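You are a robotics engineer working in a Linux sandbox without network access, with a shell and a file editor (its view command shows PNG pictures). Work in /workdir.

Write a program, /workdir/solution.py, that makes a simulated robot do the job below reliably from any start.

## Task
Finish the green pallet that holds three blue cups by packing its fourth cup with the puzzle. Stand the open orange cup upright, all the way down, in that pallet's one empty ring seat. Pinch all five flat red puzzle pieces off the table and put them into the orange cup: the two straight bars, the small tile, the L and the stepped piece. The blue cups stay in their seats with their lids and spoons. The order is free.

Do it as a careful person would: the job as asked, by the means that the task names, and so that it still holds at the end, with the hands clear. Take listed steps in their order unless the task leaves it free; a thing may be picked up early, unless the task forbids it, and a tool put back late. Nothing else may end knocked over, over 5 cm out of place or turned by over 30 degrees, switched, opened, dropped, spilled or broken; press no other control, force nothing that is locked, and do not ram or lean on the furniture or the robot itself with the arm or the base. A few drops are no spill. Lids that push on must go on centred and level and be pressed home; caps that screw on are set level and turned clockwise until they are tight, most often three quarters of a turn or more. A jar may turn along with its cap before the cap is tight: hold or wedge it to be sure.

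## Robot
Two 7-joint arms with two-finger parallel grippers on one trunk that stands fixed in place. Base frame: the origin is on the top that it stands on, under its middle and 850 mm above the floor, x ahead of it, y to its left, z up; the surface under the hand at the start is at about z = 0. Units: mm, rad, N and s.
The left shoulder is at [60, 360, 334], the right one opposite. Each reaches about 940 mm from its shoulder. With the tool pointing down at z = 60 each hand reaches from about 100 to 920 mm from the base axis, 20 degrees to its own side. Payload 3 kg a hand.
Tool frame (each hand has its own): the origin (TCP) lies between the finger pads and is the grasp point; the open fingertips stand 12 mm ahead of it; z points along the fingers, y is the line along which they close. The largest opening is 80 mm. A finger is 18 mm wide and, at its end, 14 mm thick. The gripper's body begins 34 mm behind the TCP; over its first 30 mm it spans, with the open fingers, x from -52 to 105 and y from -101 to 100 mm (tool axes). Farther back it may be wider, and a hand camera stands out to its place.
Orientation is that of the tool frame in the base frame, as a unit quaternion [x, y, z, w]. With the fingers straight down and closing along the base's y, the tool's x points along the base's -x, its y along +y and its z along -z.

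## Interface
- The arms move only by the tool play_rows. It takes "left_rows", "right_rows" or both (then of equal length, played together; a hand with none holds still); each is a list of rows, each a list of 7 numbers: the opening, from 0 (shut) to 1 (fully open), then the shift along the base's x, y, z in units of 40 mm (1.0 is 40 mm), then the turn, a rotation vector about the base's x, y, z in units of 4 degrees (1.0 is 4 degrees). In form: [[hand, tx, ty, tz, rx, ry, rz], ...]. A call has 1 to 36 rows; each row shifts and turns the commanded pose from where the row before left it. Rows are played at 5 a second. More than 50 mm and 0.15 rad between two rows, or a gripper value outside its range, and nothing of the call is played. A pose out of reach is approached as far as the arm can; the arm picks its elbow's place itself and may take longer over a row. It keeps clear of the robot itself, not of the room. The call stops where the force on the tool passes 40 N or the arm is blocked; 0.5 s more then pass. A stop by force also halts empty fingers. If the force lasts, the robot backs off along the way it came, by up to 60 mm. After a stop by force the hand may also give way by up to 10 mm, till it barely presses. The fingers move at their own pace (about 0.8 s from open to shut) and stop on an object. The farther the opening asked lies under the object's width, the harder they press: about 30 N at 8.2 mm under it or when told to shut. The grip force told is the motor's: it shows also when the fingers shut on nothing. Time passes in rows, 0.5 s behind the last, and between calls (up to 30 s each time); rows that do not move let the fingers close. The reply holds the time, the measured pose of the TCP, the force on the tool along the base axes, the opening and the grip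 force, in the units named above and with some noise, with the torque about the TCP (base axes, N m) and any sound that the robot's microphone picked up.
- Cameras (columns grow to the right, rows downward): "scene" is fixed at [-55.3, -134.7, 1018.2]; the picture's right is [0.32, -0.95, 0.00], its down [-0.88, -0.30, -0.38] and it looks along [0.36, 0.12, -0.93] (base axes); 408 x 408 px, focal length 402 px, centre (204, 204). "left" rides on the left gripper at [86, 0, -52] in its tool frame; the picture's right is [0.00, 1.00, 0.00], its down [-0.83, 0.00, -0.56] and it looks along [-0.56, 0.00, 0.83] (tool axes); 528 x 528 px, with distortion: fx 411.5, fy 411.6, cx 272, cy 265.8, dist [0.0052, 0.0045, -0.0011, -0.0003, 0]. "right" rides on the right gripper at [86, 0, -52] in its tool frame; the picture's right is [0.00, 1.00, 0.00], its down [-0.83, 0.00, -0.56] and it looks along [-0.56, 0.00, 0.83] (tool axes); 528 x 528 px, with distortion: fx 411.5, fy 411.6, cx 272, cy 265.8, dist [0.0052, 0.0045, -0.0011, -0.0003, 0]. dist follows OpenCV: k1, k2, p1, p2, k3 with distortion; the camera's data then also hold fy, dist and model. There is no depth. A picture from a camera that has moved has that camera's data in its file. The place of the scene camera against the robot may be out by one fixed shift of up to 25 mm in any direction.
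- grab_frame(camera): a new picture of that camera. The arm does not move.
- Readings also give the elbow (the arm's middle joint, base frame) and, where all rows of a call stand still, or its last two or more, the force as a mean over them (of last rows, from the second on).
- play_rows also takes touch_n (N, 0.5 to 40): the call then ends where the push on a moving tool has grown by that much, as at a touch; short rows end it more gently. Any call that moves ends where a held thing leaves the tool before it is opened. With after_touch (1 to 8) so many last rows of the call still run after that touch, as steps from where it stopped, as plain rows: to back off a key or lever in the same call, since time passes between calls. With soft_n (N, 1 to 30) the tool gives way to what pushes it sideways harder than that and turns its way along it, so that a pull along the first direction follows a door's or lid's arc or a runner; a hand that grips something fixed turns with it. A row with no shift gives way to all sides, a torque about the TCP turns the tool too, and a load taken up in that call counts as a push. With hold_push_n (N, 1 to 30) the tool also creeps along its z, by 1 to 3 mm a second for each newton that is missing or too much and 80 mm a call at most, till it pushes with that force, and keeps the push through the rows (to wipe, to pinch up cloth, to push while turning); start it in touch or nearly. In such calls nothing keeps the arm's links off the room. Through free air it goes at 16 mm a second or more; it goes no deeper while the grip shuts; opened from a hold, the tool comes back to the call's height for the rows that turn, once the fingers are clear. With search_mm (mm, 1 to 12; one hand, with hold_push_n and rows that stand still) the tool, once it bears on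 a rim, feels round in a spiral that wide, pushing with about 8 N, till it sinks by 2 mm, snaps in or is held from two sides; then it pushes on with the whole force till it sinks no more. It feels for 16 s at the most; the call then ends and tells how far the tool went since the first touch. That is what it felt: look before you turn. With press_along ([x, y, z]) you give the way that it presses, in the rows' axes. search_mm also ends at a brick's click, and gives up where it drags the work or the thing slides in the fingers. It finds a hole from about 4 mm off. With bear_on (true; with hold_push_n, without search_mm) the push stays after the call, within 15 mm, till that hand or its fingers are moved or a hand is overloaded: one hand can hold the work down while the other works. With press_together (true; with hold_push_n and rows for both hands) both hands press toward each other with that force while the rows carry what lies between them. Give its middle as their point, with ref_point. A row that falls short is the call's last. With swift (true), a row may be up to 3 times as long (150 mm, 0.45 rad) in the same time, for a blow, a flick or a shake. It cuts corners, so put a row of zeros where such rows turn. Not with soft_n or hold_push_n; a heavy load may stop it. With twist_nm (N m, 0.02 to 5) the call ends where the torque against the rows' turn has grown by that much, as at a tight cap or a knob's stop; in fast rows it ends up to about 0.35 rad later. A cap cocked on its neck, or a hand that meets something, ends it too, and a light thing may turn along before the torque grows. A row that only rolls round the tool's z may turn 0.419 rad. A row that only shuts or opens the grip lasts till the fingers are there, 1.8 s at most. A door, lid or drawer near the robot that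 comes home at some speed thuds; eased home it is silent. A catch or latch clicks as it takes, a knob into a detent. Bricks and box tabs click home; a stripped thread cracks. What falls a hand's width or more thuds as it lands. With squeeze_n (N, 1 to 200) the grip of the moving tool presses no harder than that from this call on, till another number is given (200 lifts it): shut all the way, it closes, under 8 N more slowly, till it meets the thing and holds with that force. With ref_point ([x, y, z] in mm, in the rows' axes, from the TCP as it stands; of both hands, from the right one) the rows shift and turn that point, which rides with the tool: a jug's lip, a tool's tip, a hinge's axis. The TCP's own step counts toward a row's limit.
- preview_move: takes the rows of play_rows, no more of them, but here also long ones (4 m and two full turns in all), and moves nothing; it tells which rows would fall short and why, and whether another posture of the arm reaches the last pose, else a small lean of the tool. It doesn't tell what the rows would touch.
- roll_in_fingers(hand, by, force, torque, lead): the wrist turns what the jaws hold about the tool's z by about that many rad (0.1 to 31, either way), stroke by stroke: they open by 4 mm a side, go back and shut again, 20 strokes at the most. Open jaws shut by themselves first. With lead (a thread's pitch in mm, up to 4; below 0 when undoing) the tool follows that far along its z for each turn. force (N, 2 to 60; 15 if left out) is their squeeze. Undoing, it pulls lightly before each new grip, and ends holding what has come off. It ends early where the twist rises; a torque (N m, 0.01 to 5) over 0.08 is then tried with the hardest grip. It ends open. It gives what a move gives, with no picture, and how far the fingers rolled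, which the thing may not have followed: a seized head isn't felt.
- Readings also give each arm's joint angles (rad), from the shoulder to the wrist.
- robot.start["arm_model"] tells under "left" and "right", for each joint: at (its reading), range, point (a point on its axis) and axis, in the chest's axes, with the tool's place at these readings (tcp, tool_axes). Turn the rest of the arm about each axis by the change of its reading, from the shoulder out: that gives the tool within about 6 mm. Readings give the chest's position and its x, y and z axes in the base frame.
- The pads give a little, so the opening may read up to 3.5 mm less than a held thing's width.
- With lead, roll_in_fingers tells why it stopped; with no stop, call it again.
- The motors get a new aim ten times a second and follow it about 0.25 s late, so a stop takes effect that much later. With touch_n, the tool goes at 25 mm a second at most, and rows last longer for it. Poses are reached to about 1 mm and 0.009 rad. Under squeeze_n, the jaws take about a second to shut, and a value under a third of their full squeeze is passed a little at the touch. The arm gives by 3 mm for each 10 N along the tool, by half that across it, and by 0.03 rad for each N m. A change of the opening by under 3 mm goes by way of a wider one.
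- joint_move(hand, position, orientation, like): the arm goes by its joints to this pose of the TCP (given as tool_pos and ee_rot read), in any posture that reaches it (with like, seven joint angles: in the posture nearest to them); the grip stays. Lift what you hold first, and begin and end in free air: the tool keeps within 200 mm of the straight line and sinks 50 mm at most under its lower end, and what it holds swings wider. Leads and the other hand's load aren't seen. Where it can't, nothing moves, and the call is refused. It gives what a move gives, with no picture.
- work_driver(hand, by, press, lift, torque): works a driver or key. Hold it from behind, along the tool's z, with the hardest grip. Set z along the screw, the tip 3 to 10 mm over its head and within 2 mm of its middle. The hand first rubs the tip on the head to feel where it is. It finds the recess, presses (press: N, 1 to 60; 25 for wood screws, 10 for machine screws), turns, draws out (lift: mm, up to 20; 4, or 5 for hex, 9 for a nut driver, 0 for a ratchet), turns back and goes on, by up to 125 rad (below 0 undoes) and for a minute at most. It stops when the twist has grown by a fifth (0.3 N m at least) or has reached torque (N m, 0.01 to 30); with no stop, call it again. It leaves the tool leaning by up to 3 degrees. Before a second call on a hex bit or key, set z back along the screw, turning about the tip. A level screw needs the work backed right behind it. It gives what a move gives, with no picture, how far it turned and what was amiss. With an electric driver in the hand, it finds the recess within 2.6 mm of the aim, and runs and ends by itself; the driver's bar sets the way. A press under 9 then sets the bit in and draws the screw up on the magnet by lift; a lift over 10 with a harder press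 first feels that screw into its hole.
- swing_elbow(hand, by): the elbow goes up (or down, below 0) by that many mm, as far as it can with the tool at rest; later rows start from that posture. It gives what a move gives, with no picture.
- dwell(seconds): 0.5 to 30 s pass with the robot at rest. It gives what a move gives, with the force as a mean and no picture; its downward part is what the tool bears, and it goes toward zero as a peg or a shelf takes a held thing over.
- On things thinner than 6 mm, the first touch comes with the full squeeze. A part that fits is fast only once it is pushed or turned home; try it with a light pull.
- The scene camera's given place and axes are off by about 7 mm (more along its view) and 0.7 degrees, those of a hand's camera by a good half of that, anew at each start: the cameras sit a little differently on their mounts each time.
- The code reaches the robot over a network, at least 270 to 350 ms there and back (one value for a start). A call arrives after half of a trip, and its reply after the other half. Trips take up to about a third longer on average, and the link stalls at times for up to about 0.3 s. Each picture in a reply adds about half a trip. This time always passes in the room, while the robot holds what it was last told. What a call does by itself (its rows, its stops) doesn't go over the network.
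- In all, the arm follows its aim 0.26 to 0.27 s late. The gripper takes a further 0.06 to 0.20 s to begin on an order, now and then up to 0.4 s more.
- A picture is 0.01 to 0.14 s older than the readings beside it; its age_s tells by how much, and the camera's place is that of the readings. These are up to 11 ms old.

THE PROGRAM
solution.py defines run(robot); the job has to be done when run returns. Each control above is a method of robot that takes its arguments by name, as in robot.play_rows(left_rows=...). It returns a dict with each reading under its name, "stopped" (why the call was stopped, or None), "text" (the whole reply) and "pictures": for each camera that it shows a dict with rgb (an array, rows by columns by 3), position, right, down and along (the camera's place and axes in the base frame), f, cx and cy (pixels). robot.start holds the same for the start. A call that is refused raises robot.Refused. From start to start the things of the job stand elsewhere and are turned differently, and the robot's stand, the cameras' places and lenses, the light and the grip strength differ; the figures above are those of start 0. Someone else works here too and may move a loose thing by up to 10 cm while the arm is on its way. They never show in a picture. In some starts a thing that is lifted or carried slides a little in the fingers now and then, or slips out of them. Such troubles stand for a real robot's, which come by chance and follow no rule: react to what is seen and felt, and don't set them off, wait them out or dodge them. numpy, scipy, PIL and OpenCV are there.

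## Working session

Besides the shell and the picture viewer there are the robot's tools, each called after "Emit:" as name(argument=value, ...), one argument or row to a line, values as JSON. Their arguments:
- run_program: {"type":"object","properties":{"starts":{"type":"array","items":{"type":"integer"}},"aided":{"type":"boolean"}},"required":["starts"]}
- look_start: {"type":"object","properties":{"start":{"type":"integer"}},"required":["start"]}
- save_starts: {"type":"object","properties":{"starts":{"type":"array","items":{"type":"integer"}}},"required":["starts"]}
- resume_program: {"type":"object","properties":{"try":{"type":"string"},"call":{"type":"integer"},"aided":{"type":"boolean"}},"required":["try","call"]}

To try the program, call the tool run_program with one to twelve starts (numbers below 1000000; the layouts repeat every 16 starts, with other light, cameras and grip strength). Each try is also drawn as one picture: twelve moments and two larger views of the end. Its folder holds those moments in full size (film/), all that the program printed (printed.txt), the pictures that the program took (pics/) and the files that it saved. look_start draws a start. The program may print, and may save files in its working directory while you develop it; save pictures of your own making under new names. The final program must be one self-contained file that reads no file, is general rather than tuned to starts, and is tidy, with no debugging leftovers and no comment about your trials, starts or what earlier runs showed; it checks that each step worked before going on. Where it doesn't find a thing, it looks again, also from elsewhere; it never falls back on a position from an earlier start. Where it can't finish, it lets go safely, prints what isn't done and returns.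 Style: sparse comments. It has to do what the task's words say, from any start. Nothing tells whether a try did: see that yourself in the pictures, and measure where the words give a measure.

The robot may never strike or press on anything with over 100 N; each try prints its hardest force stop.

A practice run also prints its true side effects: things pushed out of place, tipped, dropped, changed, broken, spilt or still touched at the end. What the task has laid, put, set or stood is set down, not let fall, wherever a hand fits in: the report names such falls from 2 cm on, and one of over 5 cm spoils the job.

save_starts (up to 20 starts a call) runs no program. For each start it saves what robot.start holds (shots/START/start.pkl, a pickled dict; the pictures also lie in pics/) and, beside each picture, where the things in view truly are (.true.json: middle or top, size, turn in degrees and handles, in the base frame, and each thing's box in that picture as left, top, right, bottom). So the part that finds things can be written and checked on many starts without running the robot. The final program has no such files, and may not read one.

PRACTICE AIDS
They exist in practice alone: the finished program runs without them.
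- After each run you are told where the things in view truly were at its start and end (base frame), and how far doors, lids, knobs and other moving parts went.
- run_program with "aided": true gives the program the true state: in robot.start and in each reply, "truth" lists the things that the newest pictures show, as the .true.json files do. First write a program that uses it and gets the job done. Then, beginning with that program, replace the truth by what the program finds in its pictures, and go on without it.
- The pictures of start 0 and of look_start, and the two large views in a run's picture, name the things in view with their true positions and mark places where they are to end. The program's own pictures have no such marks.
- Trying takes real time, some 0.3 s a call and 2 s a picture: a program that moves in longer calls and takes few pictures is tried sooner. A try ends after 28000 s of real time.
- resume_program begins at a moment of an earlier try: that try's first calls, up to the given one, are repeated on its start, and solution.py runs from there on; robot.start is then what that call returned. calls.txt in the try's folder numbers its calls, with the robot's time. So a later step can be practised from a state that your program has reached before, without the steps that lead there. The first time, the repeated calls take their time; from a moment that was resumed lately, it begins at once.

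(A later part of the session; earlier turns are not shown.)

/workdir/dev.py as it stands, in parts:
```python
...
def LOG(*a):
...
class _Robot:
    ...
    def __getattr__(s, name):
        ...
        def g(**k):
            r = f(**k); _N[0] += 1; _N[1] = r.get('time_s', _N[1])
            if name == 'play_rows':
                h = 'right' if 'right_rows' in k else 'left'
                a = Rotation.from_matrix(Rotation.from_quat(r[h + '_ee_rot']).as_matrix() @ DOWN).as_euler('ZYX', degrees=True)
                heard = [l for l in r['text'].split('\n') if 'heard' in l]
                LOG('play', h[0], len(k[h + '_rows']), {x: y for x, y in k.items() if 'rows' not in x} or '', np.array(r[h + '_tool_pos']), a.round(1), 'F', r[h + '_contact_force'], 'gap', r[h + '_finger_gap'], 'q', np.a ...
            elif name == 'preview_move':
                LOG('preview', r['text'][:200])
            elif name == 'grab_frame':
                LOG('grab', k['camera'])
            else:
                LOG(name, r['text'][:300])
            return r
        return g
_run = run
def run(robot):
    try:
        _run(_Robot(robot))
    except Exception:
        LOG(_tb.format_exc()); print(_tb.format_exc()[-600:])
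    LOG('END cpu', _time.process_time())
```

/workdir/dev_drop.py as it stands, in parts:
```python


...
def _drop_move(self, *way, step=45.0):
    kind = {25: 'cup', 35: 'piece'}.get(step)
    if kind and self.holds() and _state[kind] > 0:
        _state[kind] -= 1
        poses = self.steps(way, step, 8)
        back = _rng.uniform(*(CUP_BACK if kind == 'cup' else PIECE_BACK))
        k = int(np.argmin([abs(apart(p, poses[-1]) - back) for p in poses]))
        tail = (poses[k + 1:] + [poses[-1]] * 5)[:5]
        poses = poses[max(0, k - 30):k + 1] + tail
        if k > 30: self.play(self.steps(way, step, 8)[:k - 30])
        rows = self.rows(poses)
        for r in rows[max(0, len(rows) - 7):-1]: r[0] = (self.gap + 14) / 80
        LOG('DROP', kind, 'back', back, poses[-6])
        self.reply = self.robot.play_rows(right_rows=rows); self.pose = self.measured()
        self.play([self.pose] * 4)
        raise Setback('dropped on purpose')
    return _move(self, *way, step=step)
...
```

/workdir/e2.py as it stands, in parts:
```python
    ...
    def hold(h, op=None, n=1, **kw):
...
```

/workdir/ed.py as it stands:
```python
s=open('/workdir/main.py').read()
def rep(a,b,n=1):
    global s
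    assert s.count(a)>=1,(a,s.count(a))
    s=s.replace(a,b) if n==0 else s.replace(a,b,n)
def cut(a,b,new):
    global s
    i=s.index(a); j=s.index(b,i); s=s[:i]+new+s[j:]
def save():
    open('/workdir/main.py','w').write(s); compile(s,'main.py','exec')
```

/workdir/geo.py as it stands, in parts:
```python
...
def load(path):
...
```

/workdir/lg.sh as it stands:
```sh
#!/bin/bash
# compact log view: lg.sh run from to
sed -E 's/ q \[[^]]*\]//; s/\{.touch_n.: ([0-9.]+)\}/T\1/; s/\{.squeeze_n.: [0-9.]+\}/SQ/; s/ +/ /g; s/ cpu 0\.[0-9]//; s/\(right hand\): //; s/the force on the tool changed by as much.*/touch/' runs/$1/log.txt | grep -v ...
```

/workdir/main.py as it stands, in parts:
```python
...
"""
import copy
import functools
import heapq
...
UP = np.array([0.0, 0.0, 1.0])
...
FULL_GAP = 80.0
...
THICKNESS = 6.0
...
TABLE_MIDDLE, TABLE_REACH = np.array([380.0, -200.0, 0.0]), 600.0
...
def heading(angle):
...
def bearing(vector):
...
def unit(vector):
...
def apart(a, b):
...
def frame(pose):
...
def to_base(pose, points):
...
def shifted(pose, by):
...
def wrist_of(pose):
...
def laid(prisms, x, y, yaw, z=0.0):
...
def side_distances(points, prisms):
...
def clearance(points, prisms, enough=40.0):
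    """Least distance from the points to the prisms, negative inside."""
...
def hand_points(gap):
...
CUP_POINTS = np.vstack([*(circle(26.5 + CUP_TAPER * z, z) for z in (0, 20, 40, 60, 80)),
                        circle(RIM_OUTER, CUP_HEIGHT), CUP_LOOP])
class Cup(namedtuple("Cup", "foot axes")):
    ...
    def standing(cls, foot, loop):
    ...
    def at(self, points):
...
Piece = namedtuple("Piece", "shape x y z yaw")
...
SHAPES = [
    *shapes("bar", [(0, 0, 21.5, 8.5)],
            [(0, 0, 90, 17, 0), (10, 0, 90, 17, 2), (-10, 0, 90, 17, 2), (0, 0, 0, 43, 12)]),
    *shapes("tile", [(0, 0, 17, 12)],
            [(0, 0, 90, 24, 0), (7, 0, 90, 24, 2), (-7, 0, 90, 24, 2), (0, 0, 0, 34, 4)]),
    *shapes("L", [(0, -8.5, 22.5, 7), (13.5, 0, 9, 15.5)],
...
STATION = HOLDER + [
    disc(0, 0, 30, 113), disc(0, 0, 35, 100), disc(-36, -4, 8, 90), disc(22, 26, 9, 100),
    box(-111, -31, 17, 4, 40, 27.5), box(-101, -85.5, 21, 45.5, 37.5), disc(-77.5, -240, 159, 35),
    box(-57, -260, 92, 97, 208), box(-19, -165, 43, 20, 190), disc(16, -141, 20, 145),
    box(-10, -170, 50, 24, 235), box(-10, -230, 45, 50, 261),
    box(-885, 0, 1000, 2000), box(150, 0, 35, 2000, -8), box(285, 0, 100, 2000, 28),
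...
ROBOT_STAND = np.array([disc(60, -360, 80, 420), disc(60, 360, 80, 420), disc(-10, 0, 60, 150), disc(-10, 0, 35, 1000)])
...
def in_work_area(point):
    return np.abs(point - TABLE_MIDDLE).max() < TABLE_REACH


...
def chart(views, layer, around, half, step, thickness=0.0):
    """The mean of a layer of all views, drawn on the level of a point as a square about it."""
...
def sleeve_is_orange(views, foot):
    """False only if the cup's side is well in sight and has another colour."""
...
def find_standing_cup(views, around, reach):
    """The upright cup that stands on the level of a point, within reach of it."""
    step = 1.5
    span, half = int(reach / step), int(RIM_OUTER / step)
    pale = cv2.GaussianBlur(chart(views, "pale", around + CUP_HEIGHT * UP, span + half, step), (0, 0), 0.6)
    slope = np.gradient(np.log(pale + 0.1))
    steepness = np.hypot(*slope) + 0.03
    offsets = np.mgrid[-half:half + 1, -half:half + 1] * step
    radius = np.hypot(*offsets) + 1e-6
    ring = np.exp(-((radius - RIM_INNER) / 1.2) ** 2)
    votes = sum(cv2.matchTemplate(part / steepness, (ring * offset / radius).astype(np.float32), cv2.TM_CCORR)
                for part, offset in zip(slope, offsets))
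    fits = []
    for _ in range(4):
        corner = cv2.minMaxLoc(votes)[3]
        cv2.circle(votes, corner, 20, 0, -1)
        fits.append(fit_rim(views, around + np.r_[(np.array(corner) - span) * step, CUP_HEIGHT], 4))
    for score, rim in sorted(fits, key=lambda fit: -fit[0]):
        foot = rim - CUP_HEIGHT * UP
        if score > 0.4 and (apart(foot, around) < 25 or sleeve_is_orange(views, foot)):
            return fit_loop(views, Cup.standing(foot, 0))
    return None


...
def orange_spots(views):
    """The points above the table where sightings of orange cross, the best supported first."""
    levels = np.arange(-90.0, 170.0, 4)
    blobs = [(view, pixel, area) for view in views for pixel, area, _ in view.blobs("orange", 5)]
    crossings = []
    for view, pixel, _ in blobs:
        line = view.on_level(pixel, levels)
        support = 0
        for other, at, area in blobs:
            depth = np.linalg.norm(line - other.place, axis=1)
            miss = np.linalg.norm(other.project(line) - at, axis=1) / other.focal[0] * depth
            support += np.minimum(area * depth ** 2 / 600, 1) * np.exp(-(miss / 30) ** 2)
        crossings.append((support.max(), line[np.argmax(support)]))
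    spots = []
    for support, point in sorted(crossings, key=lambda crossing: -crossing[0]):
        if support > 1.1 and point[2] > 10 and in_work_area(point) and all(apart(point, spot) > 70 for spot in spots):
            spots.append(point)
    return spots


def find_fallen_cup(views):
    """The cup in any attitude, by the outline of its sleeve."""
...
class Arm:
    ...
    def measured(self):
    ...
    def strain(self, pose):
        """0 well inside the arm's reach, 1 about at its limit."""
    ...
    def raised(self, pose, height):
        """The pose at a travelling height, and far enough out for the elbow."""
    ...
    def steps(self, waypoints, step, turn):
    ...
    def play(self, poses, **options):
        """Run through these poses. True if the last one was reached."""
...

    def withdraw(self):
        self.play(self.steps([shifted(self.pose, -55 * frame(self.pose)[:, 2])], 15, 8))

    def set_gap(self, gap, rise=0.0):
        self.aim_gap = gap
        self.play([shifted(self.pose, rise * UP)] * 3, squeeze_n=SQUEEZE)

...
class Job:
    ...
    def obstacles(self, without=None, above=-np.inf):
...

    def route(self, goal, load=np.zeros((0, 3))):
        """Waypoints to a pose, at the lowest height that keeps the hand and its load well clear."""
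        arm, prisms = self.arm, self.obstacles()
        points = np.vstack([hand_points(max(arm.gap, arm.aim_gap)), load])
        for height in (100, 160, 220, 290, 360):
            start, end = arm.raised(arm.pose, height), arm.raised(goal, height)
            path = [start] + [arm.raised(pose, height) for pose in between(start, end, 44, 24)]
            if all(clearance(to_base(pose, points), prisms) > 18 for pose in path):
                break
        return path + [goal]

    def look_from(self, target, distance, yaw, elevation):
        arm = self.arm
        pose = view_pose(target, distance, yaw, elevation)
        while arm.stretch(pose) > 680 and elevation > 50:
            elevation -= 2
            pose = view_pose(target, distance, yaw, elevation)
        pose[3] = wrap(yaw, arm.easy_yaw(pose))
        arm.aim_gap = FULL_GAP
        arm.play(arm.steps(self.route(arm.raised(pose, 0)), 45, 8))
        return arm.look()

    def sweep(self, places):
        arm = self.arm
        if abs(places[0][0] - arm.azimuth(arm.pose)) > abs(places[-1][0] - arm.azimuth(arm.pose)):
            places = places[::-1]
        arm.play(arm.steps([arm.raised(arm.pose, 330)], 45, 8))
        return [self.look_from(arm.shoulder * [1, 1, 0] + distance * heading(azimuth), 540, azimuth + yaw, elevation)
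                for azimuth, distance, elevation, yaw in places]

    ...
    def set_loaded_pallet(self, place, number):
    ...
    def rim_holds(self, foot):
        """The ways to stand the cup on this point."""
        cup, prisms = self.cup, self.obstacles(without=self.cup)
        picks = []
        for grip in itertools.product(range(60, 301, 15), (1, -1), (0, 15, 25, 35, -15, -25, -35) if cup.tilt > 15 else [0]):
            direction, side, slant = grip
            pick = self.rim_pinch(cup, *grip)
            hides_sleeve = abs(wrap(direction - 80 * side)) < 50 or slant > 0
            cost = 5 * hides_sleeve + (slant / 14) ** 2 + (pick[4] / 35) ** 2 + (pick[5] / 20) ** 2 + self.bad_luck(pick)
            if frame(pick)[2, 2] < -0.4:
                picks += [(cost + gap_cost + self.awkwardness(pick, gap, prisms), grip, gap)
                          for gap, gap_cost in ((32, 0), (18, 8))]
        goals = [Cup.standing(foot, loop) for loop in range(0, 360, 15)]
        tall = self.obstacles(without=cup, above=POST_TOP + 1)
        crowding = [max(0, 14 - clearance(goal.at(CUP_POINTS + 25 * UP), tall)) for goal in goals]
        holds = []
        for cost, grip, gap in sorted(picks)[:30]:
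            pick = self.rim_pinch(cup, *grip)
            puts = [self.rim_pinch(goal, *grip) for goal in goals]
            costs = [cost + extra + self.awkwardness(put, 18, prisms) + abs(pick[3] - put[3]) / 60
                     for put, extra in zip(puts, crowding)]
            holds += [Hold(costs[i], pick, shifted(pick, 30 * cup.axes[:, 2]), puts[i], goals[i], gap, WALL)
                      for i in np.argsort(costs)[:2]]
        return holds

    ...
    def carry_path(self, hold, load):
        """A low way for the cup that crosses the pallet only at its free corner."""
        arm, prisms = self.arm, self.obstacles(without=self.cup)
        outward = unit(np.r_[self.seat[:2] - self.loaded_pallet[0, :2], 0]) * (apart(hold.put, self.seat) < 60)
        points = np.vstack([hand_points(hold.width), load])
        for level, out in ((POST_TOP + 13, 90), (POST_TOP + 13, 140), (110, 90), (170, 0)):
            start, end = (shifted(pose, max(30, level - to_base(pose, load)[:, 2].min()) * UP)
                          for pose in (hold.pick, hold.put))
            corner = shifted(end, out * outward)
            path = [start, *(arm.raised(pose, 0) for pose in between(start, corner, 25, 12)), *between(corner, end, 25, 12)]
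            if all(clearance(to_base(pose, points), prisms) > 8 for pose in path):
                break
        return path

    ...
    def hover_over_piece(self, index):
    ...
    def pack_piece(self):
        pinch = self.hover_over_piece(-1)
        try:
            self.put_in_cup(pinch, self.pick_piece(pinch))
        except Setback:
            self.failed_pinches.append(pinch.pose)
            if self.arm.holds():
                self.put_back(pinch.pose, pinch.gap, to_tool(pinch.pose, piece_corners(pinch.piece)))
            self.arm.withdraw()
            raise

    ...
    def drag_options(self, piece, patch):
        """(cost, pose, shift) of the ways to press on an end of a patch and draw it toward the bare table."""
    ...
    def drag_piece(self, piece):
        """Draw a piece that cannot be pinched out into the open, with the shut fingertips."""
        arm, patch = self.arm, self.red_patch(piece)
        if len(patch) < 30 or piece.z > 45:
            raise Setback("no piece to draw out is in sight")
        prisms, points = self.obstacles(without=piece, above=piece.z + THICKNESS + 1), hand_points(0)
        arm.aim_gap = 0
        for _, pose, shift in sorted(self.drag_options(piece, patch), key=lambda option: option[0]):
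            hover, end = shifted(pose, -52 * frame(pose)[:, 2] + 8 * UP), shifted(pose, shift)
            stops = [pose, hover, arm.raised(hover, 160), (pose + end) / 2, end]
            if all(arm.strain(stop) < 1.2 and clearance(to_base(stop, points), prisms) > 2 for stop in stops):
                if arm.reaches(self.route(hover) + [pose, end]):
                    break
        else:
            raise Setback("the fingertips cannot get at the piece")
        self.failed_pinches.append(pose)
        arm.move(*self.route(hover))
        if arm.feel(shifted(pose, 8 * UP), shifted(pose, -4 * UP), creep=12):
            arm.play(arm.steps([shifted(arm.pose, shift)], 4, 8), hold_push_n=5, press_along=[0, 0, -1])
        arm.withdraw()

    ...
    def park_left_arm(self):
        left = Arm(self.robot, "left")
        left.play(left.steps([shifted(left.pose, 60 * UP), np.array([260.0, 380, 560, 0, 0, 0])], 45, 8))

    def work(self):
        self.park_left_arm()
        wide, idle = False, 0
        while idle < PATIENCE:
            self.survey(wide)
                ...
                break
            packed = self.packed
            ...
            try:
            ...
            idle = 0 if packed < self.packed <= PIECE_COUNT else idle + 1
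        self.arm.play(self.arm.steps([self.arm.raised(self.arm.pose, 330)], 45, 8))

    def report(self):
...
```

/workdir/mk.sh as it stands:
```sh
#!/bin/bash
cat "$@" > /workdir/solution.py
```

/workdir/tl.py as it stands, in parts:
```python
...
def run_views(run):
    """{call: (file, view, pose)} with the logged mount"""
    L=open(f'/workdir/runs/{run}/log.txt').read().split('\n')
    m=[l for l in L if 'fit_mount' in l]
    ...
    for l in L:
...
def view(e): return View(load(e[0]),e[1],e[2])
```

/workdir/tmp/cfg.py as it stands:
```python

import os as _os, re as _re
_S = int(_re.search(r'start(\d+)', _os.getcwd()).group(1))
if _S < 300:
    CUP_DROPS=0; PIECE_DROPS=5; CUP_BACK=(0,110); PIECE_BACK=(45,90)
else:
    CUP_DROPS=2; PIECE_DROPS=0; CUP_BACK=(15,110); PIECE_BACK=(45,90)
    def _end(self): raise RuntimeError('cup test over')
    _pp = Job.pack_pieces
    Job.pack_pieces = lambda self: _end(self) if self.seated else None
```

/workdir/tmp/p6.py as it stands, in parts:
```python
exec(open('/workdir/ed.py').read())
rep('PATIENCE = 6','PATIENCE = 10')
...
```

View /workdir/tmp/o.png

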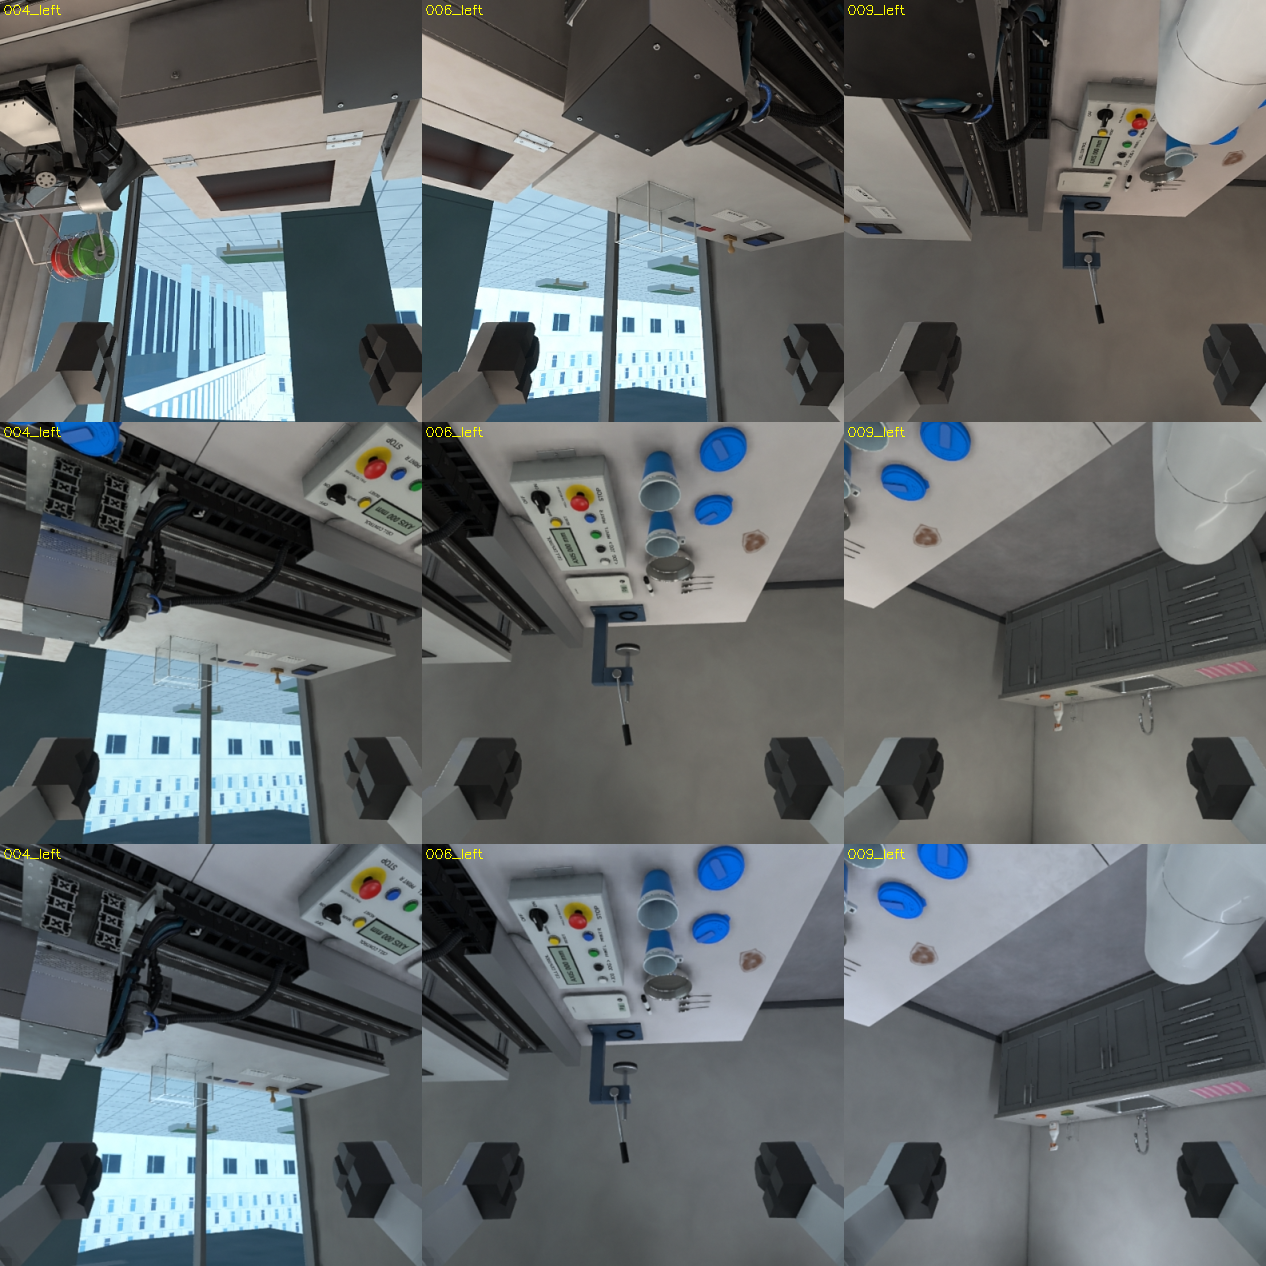

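```bash
cd /workdir && ./lg.sh 019_start205 420 432 200 | grep -v -e "play r" -e grab -e flat_things | head -30;  grep -e "locate (blue" -e "locate (green" -e "locate (black" -e check_seated -e "fit_rim () -> (0.[5-9]" runs/019_start205/log.txt | head -14 | cut -c1-150; python3 - <<'E'
import sys; sys.path.insert(0,'/workdir')
from tl import *
V,L=run_views('019_start205')
print([ (k,V[k][0][-16:]) for k in V if 424<k<=431])
E
```

```text
[424 974s 1244r] locate (blue) -> (0.80, 0, [401.01 88.71 0.04]) cpu 3.1
[424 974s 1245r] locate (green) -> (0.54, 0, [ 201.28 -606.17 0. ]) cpu 1.0
[424 974s 1246r] fit_piece () -> (0.68, Piece(stepped piece 412.7 24.0 0.0 yaw 295.2)) cpu 1.0
[424 974s 1247r] locate (green) -> (0.86, 1, [ 220.57 -227.78 90.02]) cpu 1.0
[424 974s 1247r] fit_piece () -> (0.86, Piece(tile 220.6 -227.8 0.0 yaw 90.0)) cpu 1.0
[424 974s 1248r] locate (green) -> (0.07, 0, [ 463.73 -630.34 333.02]) cpu 1.0
[424 974s 1248r] fit_piece () -> (0.07, Piece(bar 463.7 -630.3 61.0 yaw 333.0)) cpu 1.0
[424 974s 1249r] locate (green) -> (0.04, 2, [ 484.24 -635.29 218.58]) cpu 1.0
[424 974s 1249r] fit_piece () -> (0.04, Piece(L 484.2 -635.3 0.0 yaw 218.6)) cpu 1.0
[424 974s 1250r] locate (green) -> (0.04, 5, [ 478.95 -616.26 311.63]) cpu 1.0
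[424 974s 1250r] fit_piece () -> (0.04, Piece(stepped piece 478.9 -616.3 0.0 yaw 311.6)) cpu 1.0
[424 974s 1251r] locate (green) -> (0.05, 0, [ 482.54 -630.75 234.37])
[424 974s 1251r] fit_piece () -> (0.05, Piece(bar 482.5 -630.8 0.0 yaw 234.4))
[424 974s 1251r] survey () -> None cpu 12.6
[430 996s 1273r] red_patch () -> arr(1345, 3)
[430 996s 1282r] !! drag_piece the fingertips cannot get at the piece
[ 26    50s   75r]    locate (blue) -> (0.81, 0, [401.26  88.71   0.02]) cpu 3.0
[ 26    50s   79r]    locate (green) -> (0.52, 0, [ 201.23 -606.17   -0.01]) cpu 0.8
[ 26    50s   84r]    locate (black) -> (0.68, 0, [ 474.09 -610.31   -0.02]) cpu 0.7
[ 26    50s   88r]    locate (black) -> (0.68, 0, [ 475.25 -608.92   -0.02]) cpu 0.7
[ 26    50s   93r]    fit_rim () -> (0.77, [278.76 -56.91  95.  ]) cpu 0.3
[ 26    50s  130r]    locate (green) -> (0.86, 1, [ 220.93 -228.03   90.02]) cpu 1.2
[ 26    50s  136r]    locate (green) -> (0.19, 0, [ 470.4  -586.17  214.96]) cpu 1.2
[ 26    50s  141r]    locate (green) -> (0.11, 3, [ 493.97 -672.98   97.77]) cpu 1.1
[ 28    74s  161r]    locate (blue) -> (0.85, 0, [400.02  89.87   0.02]) cpu 2.8
[ 30    80s  167r]    locate (green) -> (0.93, 0, [403.58  91.07   2.68]) cpu 0.0
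[ 34    87s  175r]    fit_rim () -> (0.79, [278.32 -56.97  95.  ]) cpu 0.0
[ 37    93s  183r]    fit_rim () -> (0.92, [278.49 -56.85  95.  ]) cpu 0.0
[ 46   117s  216r] >> check_seated
[ 50   125s  227r]    fit_rim () -> (0.89, [403.27  90.76 124.24]) cpu 0.4
[(426, 'cs/477_right.png'), (428, 'cs/479_right.png'), (430, 'cs/481_right.png')]
```

```bash
cd /workdir && cat > tmp/d1.py <<'E'
import sys,pickle; sys.path.insert(0,'/workdir')
from tl import *
import tl
V,L=run_views('019_start205')
vs=[view(V[k]) for k in (426,428,430)]
cv2.imwrite('tmp/o.png',np.hstack([np.asarray(load(V[k][0])['rgb'])[...,2::-1] for k in (426,428,430)]))
class R: start=pickle.load(open('shots/13/start.pkl','rb'))
job=Job(R)
job.set_loaded_pallet((403.58,91.07,0.02),0); job.station=laid(STATION,474.09,-610.3,0)
job.cup=Cup.standing(np.array([403.3,90.8,29.2]),float(sys.argv[1]))
piece=Piece(SHAPES[4],412.7,24,0,295.2); job.pieces=[piece]
top=np.array([piece.x,piece.y,6.])
rows, columns = np.nonzero(cv2.erode(chart(vs, "red", top, 40, 1.0), np.ones((3, 3))) > 0.3)
patch=top + np.c_[columns - 40, rows - 40, np.zeros(len(rows))]
print(patch.min(0),patch.max(0))
prisms, points = job.obstacles(without=piece, above=piece.z + THICKNESS + 1), hand_points(0)
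arm=job.arm; res=[]
for c, pose, shift in sorted(job.drag_options(piece, patch), key=lambda option: option[0]):
    hover, end = shifted(pose, -52 * frame(pose)[:, 2] + 8 * UP), shifted(pose, shift)
    stops = [pose, hover, arm.raised(hover, 160), (pose + end) / 2, end]
    cl=[clearance(to_base(stop, points), prisms) for stop in stops]
    res.append((min(cl),c,pose,shift,np.array(cl),max(arm.strain(s) for s in stops)))
for r in sorted(res,key=lambda r:-r[0])[:8]: print(r)
E
python3 tmp/d1.py 90; grep -m3 "hover_over_cup\|find_standing" runs/019_start205/log.txt | cut -c1-200; grep "hover_over_cup ()" runs/019_start205/log.txt | cut -c1-200
```

```text
[379.7   1.    6. ] [431.7  46.    6. ]
(np.float64(15.369772957462914), np.float64(4.041666666666667), array([413.37,  -2.88,  16.04,  96.08, -15.  ,   0.  ]), array([-10.42, -59.09,   0.  ]), array([15.37, 27.42, 40.  , 40.  , 40.  ]), 0)
(np.float64(14.92647078758894), np.float64(5.958333333333333), array([412.19,   8.14,  20.26,  96.08, -25.  ,   0.  ]), array([-10.42, -59.09,   0.  ]), array([14.93, 31.25, 40.  , 40.  , 40.  ]), 0)
(np.float64(14.135774705061138), np.float64(4.041666666666667), array([418.09,  -1.43,  16.04,  95.81, -15.  ,   0.  ]), array([ 10.42, -59.09,   0.  ]), array([14.14, 23.69, 40.  , 35.4 , 40.  ]), 0)
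(np.float64(12.867205359037833), np.float64(5.958333333333333), array([416.96,   9.59,  20.26,  95.81, -25.  ,   0.  ]), array([ 10.42, -59.09,   0.  ]), array([12.87, 27.73, 40.  , 32.77, 40.  ]), 0)
(np.float64(12.432134994324421), np.float64(4.208333333333333), array([406.83,  -0.95,  16.04,  51.08, -15.  ,   0.  ]), array([-10.42, -59.09,   0.  ]), array([12.43, 22.65, 40.  , 28.31, 40.  ]), 0)
(np.float64(12.413798583753803), np.float64(3.875), array([411.04,  -2.82,  16.04,  81.08, -15.  ,   0.  ]), array([-10.42, -59.09,   0.  ]), array([12.41, 27.02, 40.  , 40.  , 40.  ]), 0)
(np.float64(11.970393615300814), np.float64(5.791666666666666), array([412.76,   8.13,  20.26,  81.08, -25.  ,   0.  ]), array([-10.42, -59.09,   0.  ]), array([11.97, 36.98, 40.  , 40.  , 40.  ]), 0)
(np.float64(11.747760284080272), np.float64(4.041666666666667), array([420.88,   0.01,  16.04,  95.7 , -15.  ,   0.  ]), array([ 30.  , -51.96,   0.  ]), array([11.75, 21.02, 40.  , 26.08, 40.  ]), 0)
[ 26    50s  100r]    find_standing_cup () -> Cup([278.8 -56.9   0. ] axis [0. 0. 1.] loop [-0.05 -1.    0.  ] tilt 0.0) cpu 3.1
[ 34    87s  176r]    find_standing_cup () -> Cup([278.3 -57.    0. ] axis [0. 0. 1.] loop [-0. -1.  0.] tilt 0.0) cpu 0.2
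[ 34    87s  177r] >> hover_over_cup
[ 37    93s  183r]    hover_over_cup () -> Hold(0 [252. -30.  83.  45.   0.  -8.] -> [371. 110. 110.  60.   0.  -8.] gap 32 w 4) cpu 0.2
```

View /workdir/tmp/o.png

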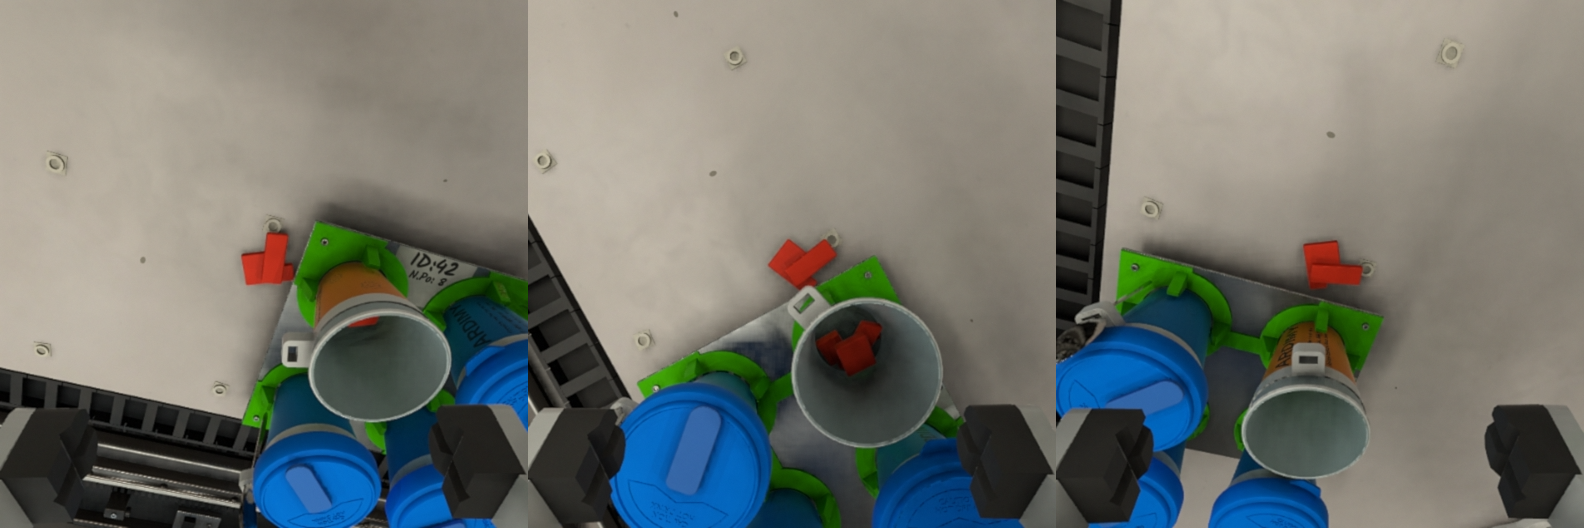

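```bash
cd /workdir && python3 tmp/d1.py -75
```

```text
[379.7   1.    6. ] [431.7  46.    6. ]
(np.float64(0.36697020506652933), np.float64(11.43150942976329), array([383.26,  20.45,  20.27, 204.54,  42.  ,   0.  ]), array([-45.96, -38.57,   0.  ]), array([ 0.37, 32.27, 40.  , 15.97, 39.87]), np.float64(0.027593712881423472))
(np.float64(-0.41261574340924767), np.float64(10.260558464025781), array([384.1 ,  13.86,  16.04,  84.67, -15.  ,   0.  ]), array([-56.38, -20.52,   0.  ]), array([-0.41, 15.21, 40.  , 15.99, 29.08]), 0)
(np.float64(-0.6076809459583306), np.float64(7.973176096429956), array([385.36,  23.48,  20.26,  84.54, -25.  ,   0.  ]), array([-45.96, -38.57,   0.  ]), array([-0.61, 20.16, 40.  , 22.89, 40.  ]), 0)
(np.float64(-0.7221028996308689), np.float64(6.05650942976329), array([384.31,  12.45,  16.04,  84.54, -15.  ,   0.  ]), array([-45.96, -38.57,   0.  ]), array([-0.72, 16.46, 40.  , 23.57, 40.  ]), 0)
(np.float64(-0.8546374995539026), np.float64(12.177225130692447), array([385.12,  24.89,  20.26,  84.67, -25.  ,   0.  ]), array([-56.38, -20.52,   0.  ]), array([-0.85, 19.07, 40.  , 12.95, 25.84]), 0)
(np.float64(-1.1278953849715094), np.float64(15.635558464025781), array([383.03,  21.85,  20.27, 204.67,  42.  ,   0.  ]), array([-56.38, -20.52,   0.  ]), array([-1.13, 31.43, 40.  ,  7.21, 27.62]), np.float64(0.02821549231150381))
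(np.float64(-1.5171337622836845), np.float64(16.920026681198998), array([383.65,  14.91,  16.04,  84.79, -15.  ,   0.  ]), array([-60.,   0.,   0.]), array([-1.52, 14.3 , 40.  ,  5.16,  8.58]), 0)
(np.float64(-1.9599122062658694), np.float64(18.836693347865666), array([384.66,  25.94,  20.26,  84.79, -25.  ,   0.  ]), array([-60.,   0.,   0.]), array([-1.96, 18.43, 40.  ,  1.72,  4.44]), 0)
```

```bash
cd /workdir && cp main.py tmp/main_v019.py && cat > tmp/p20.py <<'E'
exec(open('/workdir/ed.py').read())
rep("import copy\n","import contextlib\nimport copy\n")
rep("np.array([260.0, 380, 560, 0, 0, 0])","np.array([260.0, 380, 790, 0, 0, 0])")
rep('''    return np.abs(point - TABLE_MIDDLE).max() < TABLE_REACH
''','''    return np.abs(point - TABLE_MIDDLE).max() < TABLE_REACH and side_distances(point[None], ROBOT_STAND).min() > 20
''')
rep("if score > 0.4 and (apart(foot, around) < 25 or sleeve_is_orange(views, foot)):",
    "if score > 0.4 and in_work_area(foot) and (apart(foot, around) < 25 or sleeve_is_orange(views, foot)):")
rep('''        crossings.append((support.max(), line[np.argmax(support)]))
''','''        best = np.argmax(support * (levels > 25))
        crossings.append((support[best] ** 3 / support.max() ** 2, line[best]))
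''')
rep("if support > 1.1 and point[2] > 10 and in_work_area","if support > 1.1 and in_work_area")
rep('''    def set_gap(self''','''    def untwist(self):
        """Bring the elbow back up if it has wandered to a side."""
        if abs(self.reply[self.side + "_joint angles"][2]) < 1.0:
            return
        self.rise()
        azimuth = self.azimuth(wrist_of(self.pose))
        like = np.radians([azimuth, 0, 0, 115, 0, 75, azimuth - self.pose[3]])
        with contextlib.suppress(self.robot.Refused):
            self.reply = self.robot.joint_move(hand=self.side, position=self.pose[:3].tolist(), like=like.tolist(),
                                               orientation=Rotation.from_matrix(frame(self.pose)).as_quat().tolist())
            self.pose = self.measured()

    def set_gap(self''')
rep('''    def withdraw(self):''','''    def rise(self):
        self.play(self.steps([self.raised(self.pose, 330)], 45, 8))

    def withdraw(self):''')
rep("        arm.play(arm.steps([arm.raised(arm.pose, 330)], 45, 8))\n","        arm.rise()\n")
rep("        self.arm.play(self.arm.steps([self.arm.raised(self.arm.pose, 330)], 45, 8))\n","        self.arm.rise()\n")
rep('''        arm.aim_gap = FULL_GAP
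        arm.play(''','''        arm.untwist()
        arm.aim_gap = FULL_GAP
        arm.play(''')
rep('''        pinch = self.hover_over_piece(-1)
''','''        self.arm.untwist()
        pinch = self.hover_over_piece(-1)
''')
rep("4, 8), hold_push_n=5, press_along=[0, 0, -1])","2, 8), hold_push_n=5, press_along=[0, 0, -1], touch_n=12)")
rep('''        crowding = [max(0, 14 - clearance(goal.at(CUP_POINTS + 25 * UP), tall)) for goal in goals]
''','''        crowding = [max(0, 14 - clearance(goal.at(CUP_POINTS + 25 * UP), tall))
                    + 1.5 * (1 + goal.axes[:, 0] @ self.free_corner(foot)) for goal in goals]
''')
rep('''        outward = unit(np.r_[self.seat[:2] - self.loaded_pallet[0, :2], 0]) * (apart(hold.put, self.seat) < 60)
''','')
rep("shifted(end, out * outward)","shifted(end, out * self.free_corner(hold.goal.foot))")
rep('''    def route(self, goal''','''    def free_corner(self, point):
        """The way out of the loaded pallet if this point is its empty seat, else zero."""
        return heading(bearing(self.seat[:2] - self.loaded_pallet[0, :2])) * (apart(point, self.seat) < 1)

    def route(self, goal''')
save()
E
python3 tmp/p20.py && python3 tmp/o1.py | tail -1 && cat > tmp/o2.py <<'E'
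import sys; sys.path.insert(0,'/workdir')
from tl import *
from multiprocessing import Pool
def job(a):
    run,lo,hi=a
    V,L=run_views(run)
    vs=[view(V[k]) for k in V if lo<k<=hi]
    sp=np.round(orange_spots(vs)).tolist(); c=find_fallen_cup(vs); s=find_standing_cup(vs,TABLE_MIDDLE,TABLE_REACH)
    return '%s %d-%d n=%d %s fallen %s standing %s'%(run,lo,hi,len(vs),sp,c and (c.at(48*UP).round(),float(c.tilt)),s and s.foot.round())
jobs=[]
for run in ['019_start%d'%k for k in (320,322,326,328,333,334)]+['015_start%d'%k for k in (0,13,14,2,3,6,8,9)]:
    L=open(f'/workdir/runs/{run}/log.txt').read().split('\n')
    a=[int(l[1:l.index('s')].split()[0]) for l in L if '>> survey' in l]; b=[int(l[1:l.index('s')].split()[0]) for l in L if 'survey ()' in l]
    jobs+=[(run,x,y) for x,y in list(zip(a,b))[1:4]]
with Pool(6) as p:
    for r in p.imap(job,jobs): print(r)
E
nproc; OMP_NUM_THREADS=1 python3 tmp/o2.py 2>&1 | cut -c1-260
```

```text
[array([300.01,  30.62,  26.  ]), array([ 648.69, -594.47,   26.  ])]
2
019_start320 42-63 n=9 [[264.0, -37.0, 34.0], [796.0, -198.0, 46.0]] fallen (array([263., -62.,  35.]), 79.32) standing None
019_start320 73-93 n=9 [[264.0, -40.0, 46.0], [794.0, -200.0, 50.0]] fallen (array([263., -62.,  35.]), 79.38) standing None
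019_start320 109-128 n=9 [[144.0, -151.0, 54.0], [793.0, -202.0, 54.0]] fallen (array([ 139., -169.,   37.]), 79.69) standing None
019_start322 42-61 n=9 [[299.0, 112.0, 34.0], [650.0, -550.0, 26.0]] fallen (array([281.,  98.,  36.]), 78.91) standing None
019_start322 78-97 n=9 [[421.0, 106.0, 54.0], [650.0, -551.0, 26.0]] fallen (array([432.,  92.,  36.]), 77.85) standing None
019_start326 42-61 n=9 [[355.0, 172.0, 54.0], [646.0, -589.0, 26.0]] fallen (array([348., 189.,  41.]), 77.5) standing None
019_start326 130-150 n=9 [[355.0, 172.0, 54.0], [646.0, -588.0, 26.0]] fallen (array([348., 189.,  41.]), 77.51) standing None
019_start326 219-239 n=9 [[355.0, 172.0, 54.0], [646.0, -586.0, 26.0]] fallen (array([348., 189.,  40.]), 77.28) standing None
019_start328 42-62 n=9 [[300.0, 31.0, 26.0], [649.0, -594.0, 26.0]] fallen (array([282.,  17.,  34.]), 78.69) standing None
019_start328 71-90 n=9 [[300.0, 31.0, 26.0], [645.0, -594.0, 26.0]] fallen (array([282.,  17.,  34.]), 78.51) standing None
019_start328 90-136 n=22 [[296.0, 26.0, 34.0], [651.0, -588.0, 26.0], [793.0, -768.0, 26.0]] fallen (array([283.,  17.,  35.]), 79.06) standing None
019_start333 42-61 n=9 [[282.0, -25.0, 26.0], [597.0, -594.0, 26.0]] fallen (array([262., -31.,  36.]), 77.54) standing None
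019_start333 78-97 n=9 [[283.0, 112.0, 54.0], [598.0, -595.0, 26.0]] fallen (array([269., 121.,  40.]), 79.65) standing None
019_start333 137-156 n=9 [[602.0, -595.0, 26.0]] fallen None standing [242. -18.   0.]
019_start334 42-61 n=9 [[290.0, 182.0, 58.0], [648.0, -551.0, 26.0]] fallen (array([275., 192.,  39.]), 78.57) standing None
019_start334 131-151 n=9 [[290.0, 182.0, 58.0], [648.0, -551.0, 26.0]] fallen (array([274., 191.,  40.]), 75.13) standing None
019_start334 181-200 n=9 [[648.0, -550.0, 26.0]] fallen None standing None
015_start0 42-61 n=9 [[259.0, -32.0, 34.0], [799.0, -200.0, 46.0]] fallen (array([258., -52.,  35.]), 79.8) standing None
015_start0 161-180 n=9 [[796.0, -202.0, 50.0]] fallen None standing None
015_start0 201-247 n=22 [[841.0, -207.0, 26.0], [234.0, 123.0, 26.0]] fallen None standing None
015_start13 42-61 n=9 [[601.0, -596.0, 26.0]] fallen None standing None
015_start13 61-107 n=22 [[601.0, -597.0, 26.0], [710.0, -795.0, 54.0]] fallen None standing None
015_start13 107-153 n=22 [[601.0, -597.0, 26.0], [709.0, -794.0, 54.0]] fallen None standing None
015_start14 37-56 n=9 [[645.0, -547.0, 26.0]] fallen None standing [334. 135.   0.]
015_start14 72-91 n=9 [[649.0, -550.0, 26.0], [358.0, 135.0, 26.0]] fallen (array([370., 158.,  48.]), 1.55) standing [370. 158.   0.]
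015_start14 172-191 n=9 [[453.0, 233.0, 26.0], [650.0, -549.0, 26.0]] fallen (array([454., 235.,  80.]), 4.63) standing None
015_start2 46-65 n=9 [[355.0, 207.0, 50.0], [649.0, -548.0, 26.0]] fallen (array([349., 223.,  41.]), 74.68) standing None
015_start2 89-108 n=9 [[355.0, 207.0, 50.0], [649.0, -550.0, 26.0]] fallen (array([348., 223.,  42.]), 74.36) standing None
015_start2 124-143 n=9 [[355.0, 207.0, 50.0], [649.0, -550.0, 26.0]] fallen (array([349., 224.,  41.]), 74.89) standing None
015_start3 42-61 n=9 [[334.0, 50.0, 26.0], [649.0, -550.0, 26.0]] fallen (array([319.,  28.,  36.]), 78.22) standing None
015_start3 167-186 n=9 [[421.0, 176.0, 26.0], [648.0, -550.0, 26.0]] fallen None standing None
015_start3 211-257 n=22 [[418.0, 180.0, 26.0], [651.0, -540.0, 26.0], [771.0, -718.0, 54.0]] fallen (array([419., 188.,  85.]), 6.67) standing None
015_start6 42-61 n=9 [[322.0, 171.0, 58.0], [646.0, -592.0, 26.0]] fallen (array([307., 180.,  34.]), 79.57) standing None
015_start6 72-91 n=9 [[322.0, 171.0, 58.0], [649.0, -596.0, 26.0]] fallen (array([307., 180.,  33.]), 79.59) standing None
015_start6 107-126 n=9 [[404.0, 135.0, 46.0], [645.0, -593.0, 26.0]] fallen (array([419., 140.,  44.]), 70.16) standing None
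015_start8 46-65 n=9 [[284.0, 16.0, 26.0], [646.0, -590.0, 26.0]] fallen (array([266.,   5.,  34.]), 79.11) standing None
015_start8 101-120 n=9 [[649.0, -595.0, 26.0], [224.0, -83.0, 26.0]] fallen None standing [224. -54.   0.]
015_start8 200-219 n=9 [[646.0, -593.0, 26.0], [391.0, 133.0, 26.0]] fallen (array([399., 141.,  78.]), 5.19) standing None
015_start9 41-60 n=9 [[598.0, -594.0, 26.0]] fallen None standing [313. -63.   0.]
015_start9 76-95 n=9 [[258.0, 5.0, 26.0], [598.0, -594.0, 26.0]] fallen (array([257., -14.,  35.]), 78.09) standing None
015_start9 123-142 n=9 [[299.0, -30.0, 42.0], [598.0, -594.0, 26.0]] fallen (array([285., -20.,  38.]), 76.41) standing None
```

```bash
cd /workdir && python3 - <<'E'
s=open('dev.py').read()
s=s.replace("    except Exception:\n","    except _Over:\n        pass\n    except Exception:\n").replace("_run = run\n","class _Over(Exception): pass\n_run = run\n")
s=s.replace("                LOG(name, r['text'][:300])","                LOG(name, r.get('right_joint angles'), r.get('right_tool_pos'), r['stopped'])")
open('dev.py','w').write(s)
s=open('tmp/cfg.py').read().replace("RuntimeError('cup test over')","_Over()"); open('tmp/cfg.py','w').write(s)
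s=open('dev_drop.py').read().replace("(self.gap + 14) / 80","min(1.0, (self.gap + 14) / 80)"); open('dev_drop.py','w').write(s)
E
./mk.sh main.py dev.py tmp/cfg.py dev_drop.py; python3 -c "import ast;ast.parse(open('solution.py').read())"
```

```text
(no output)
```

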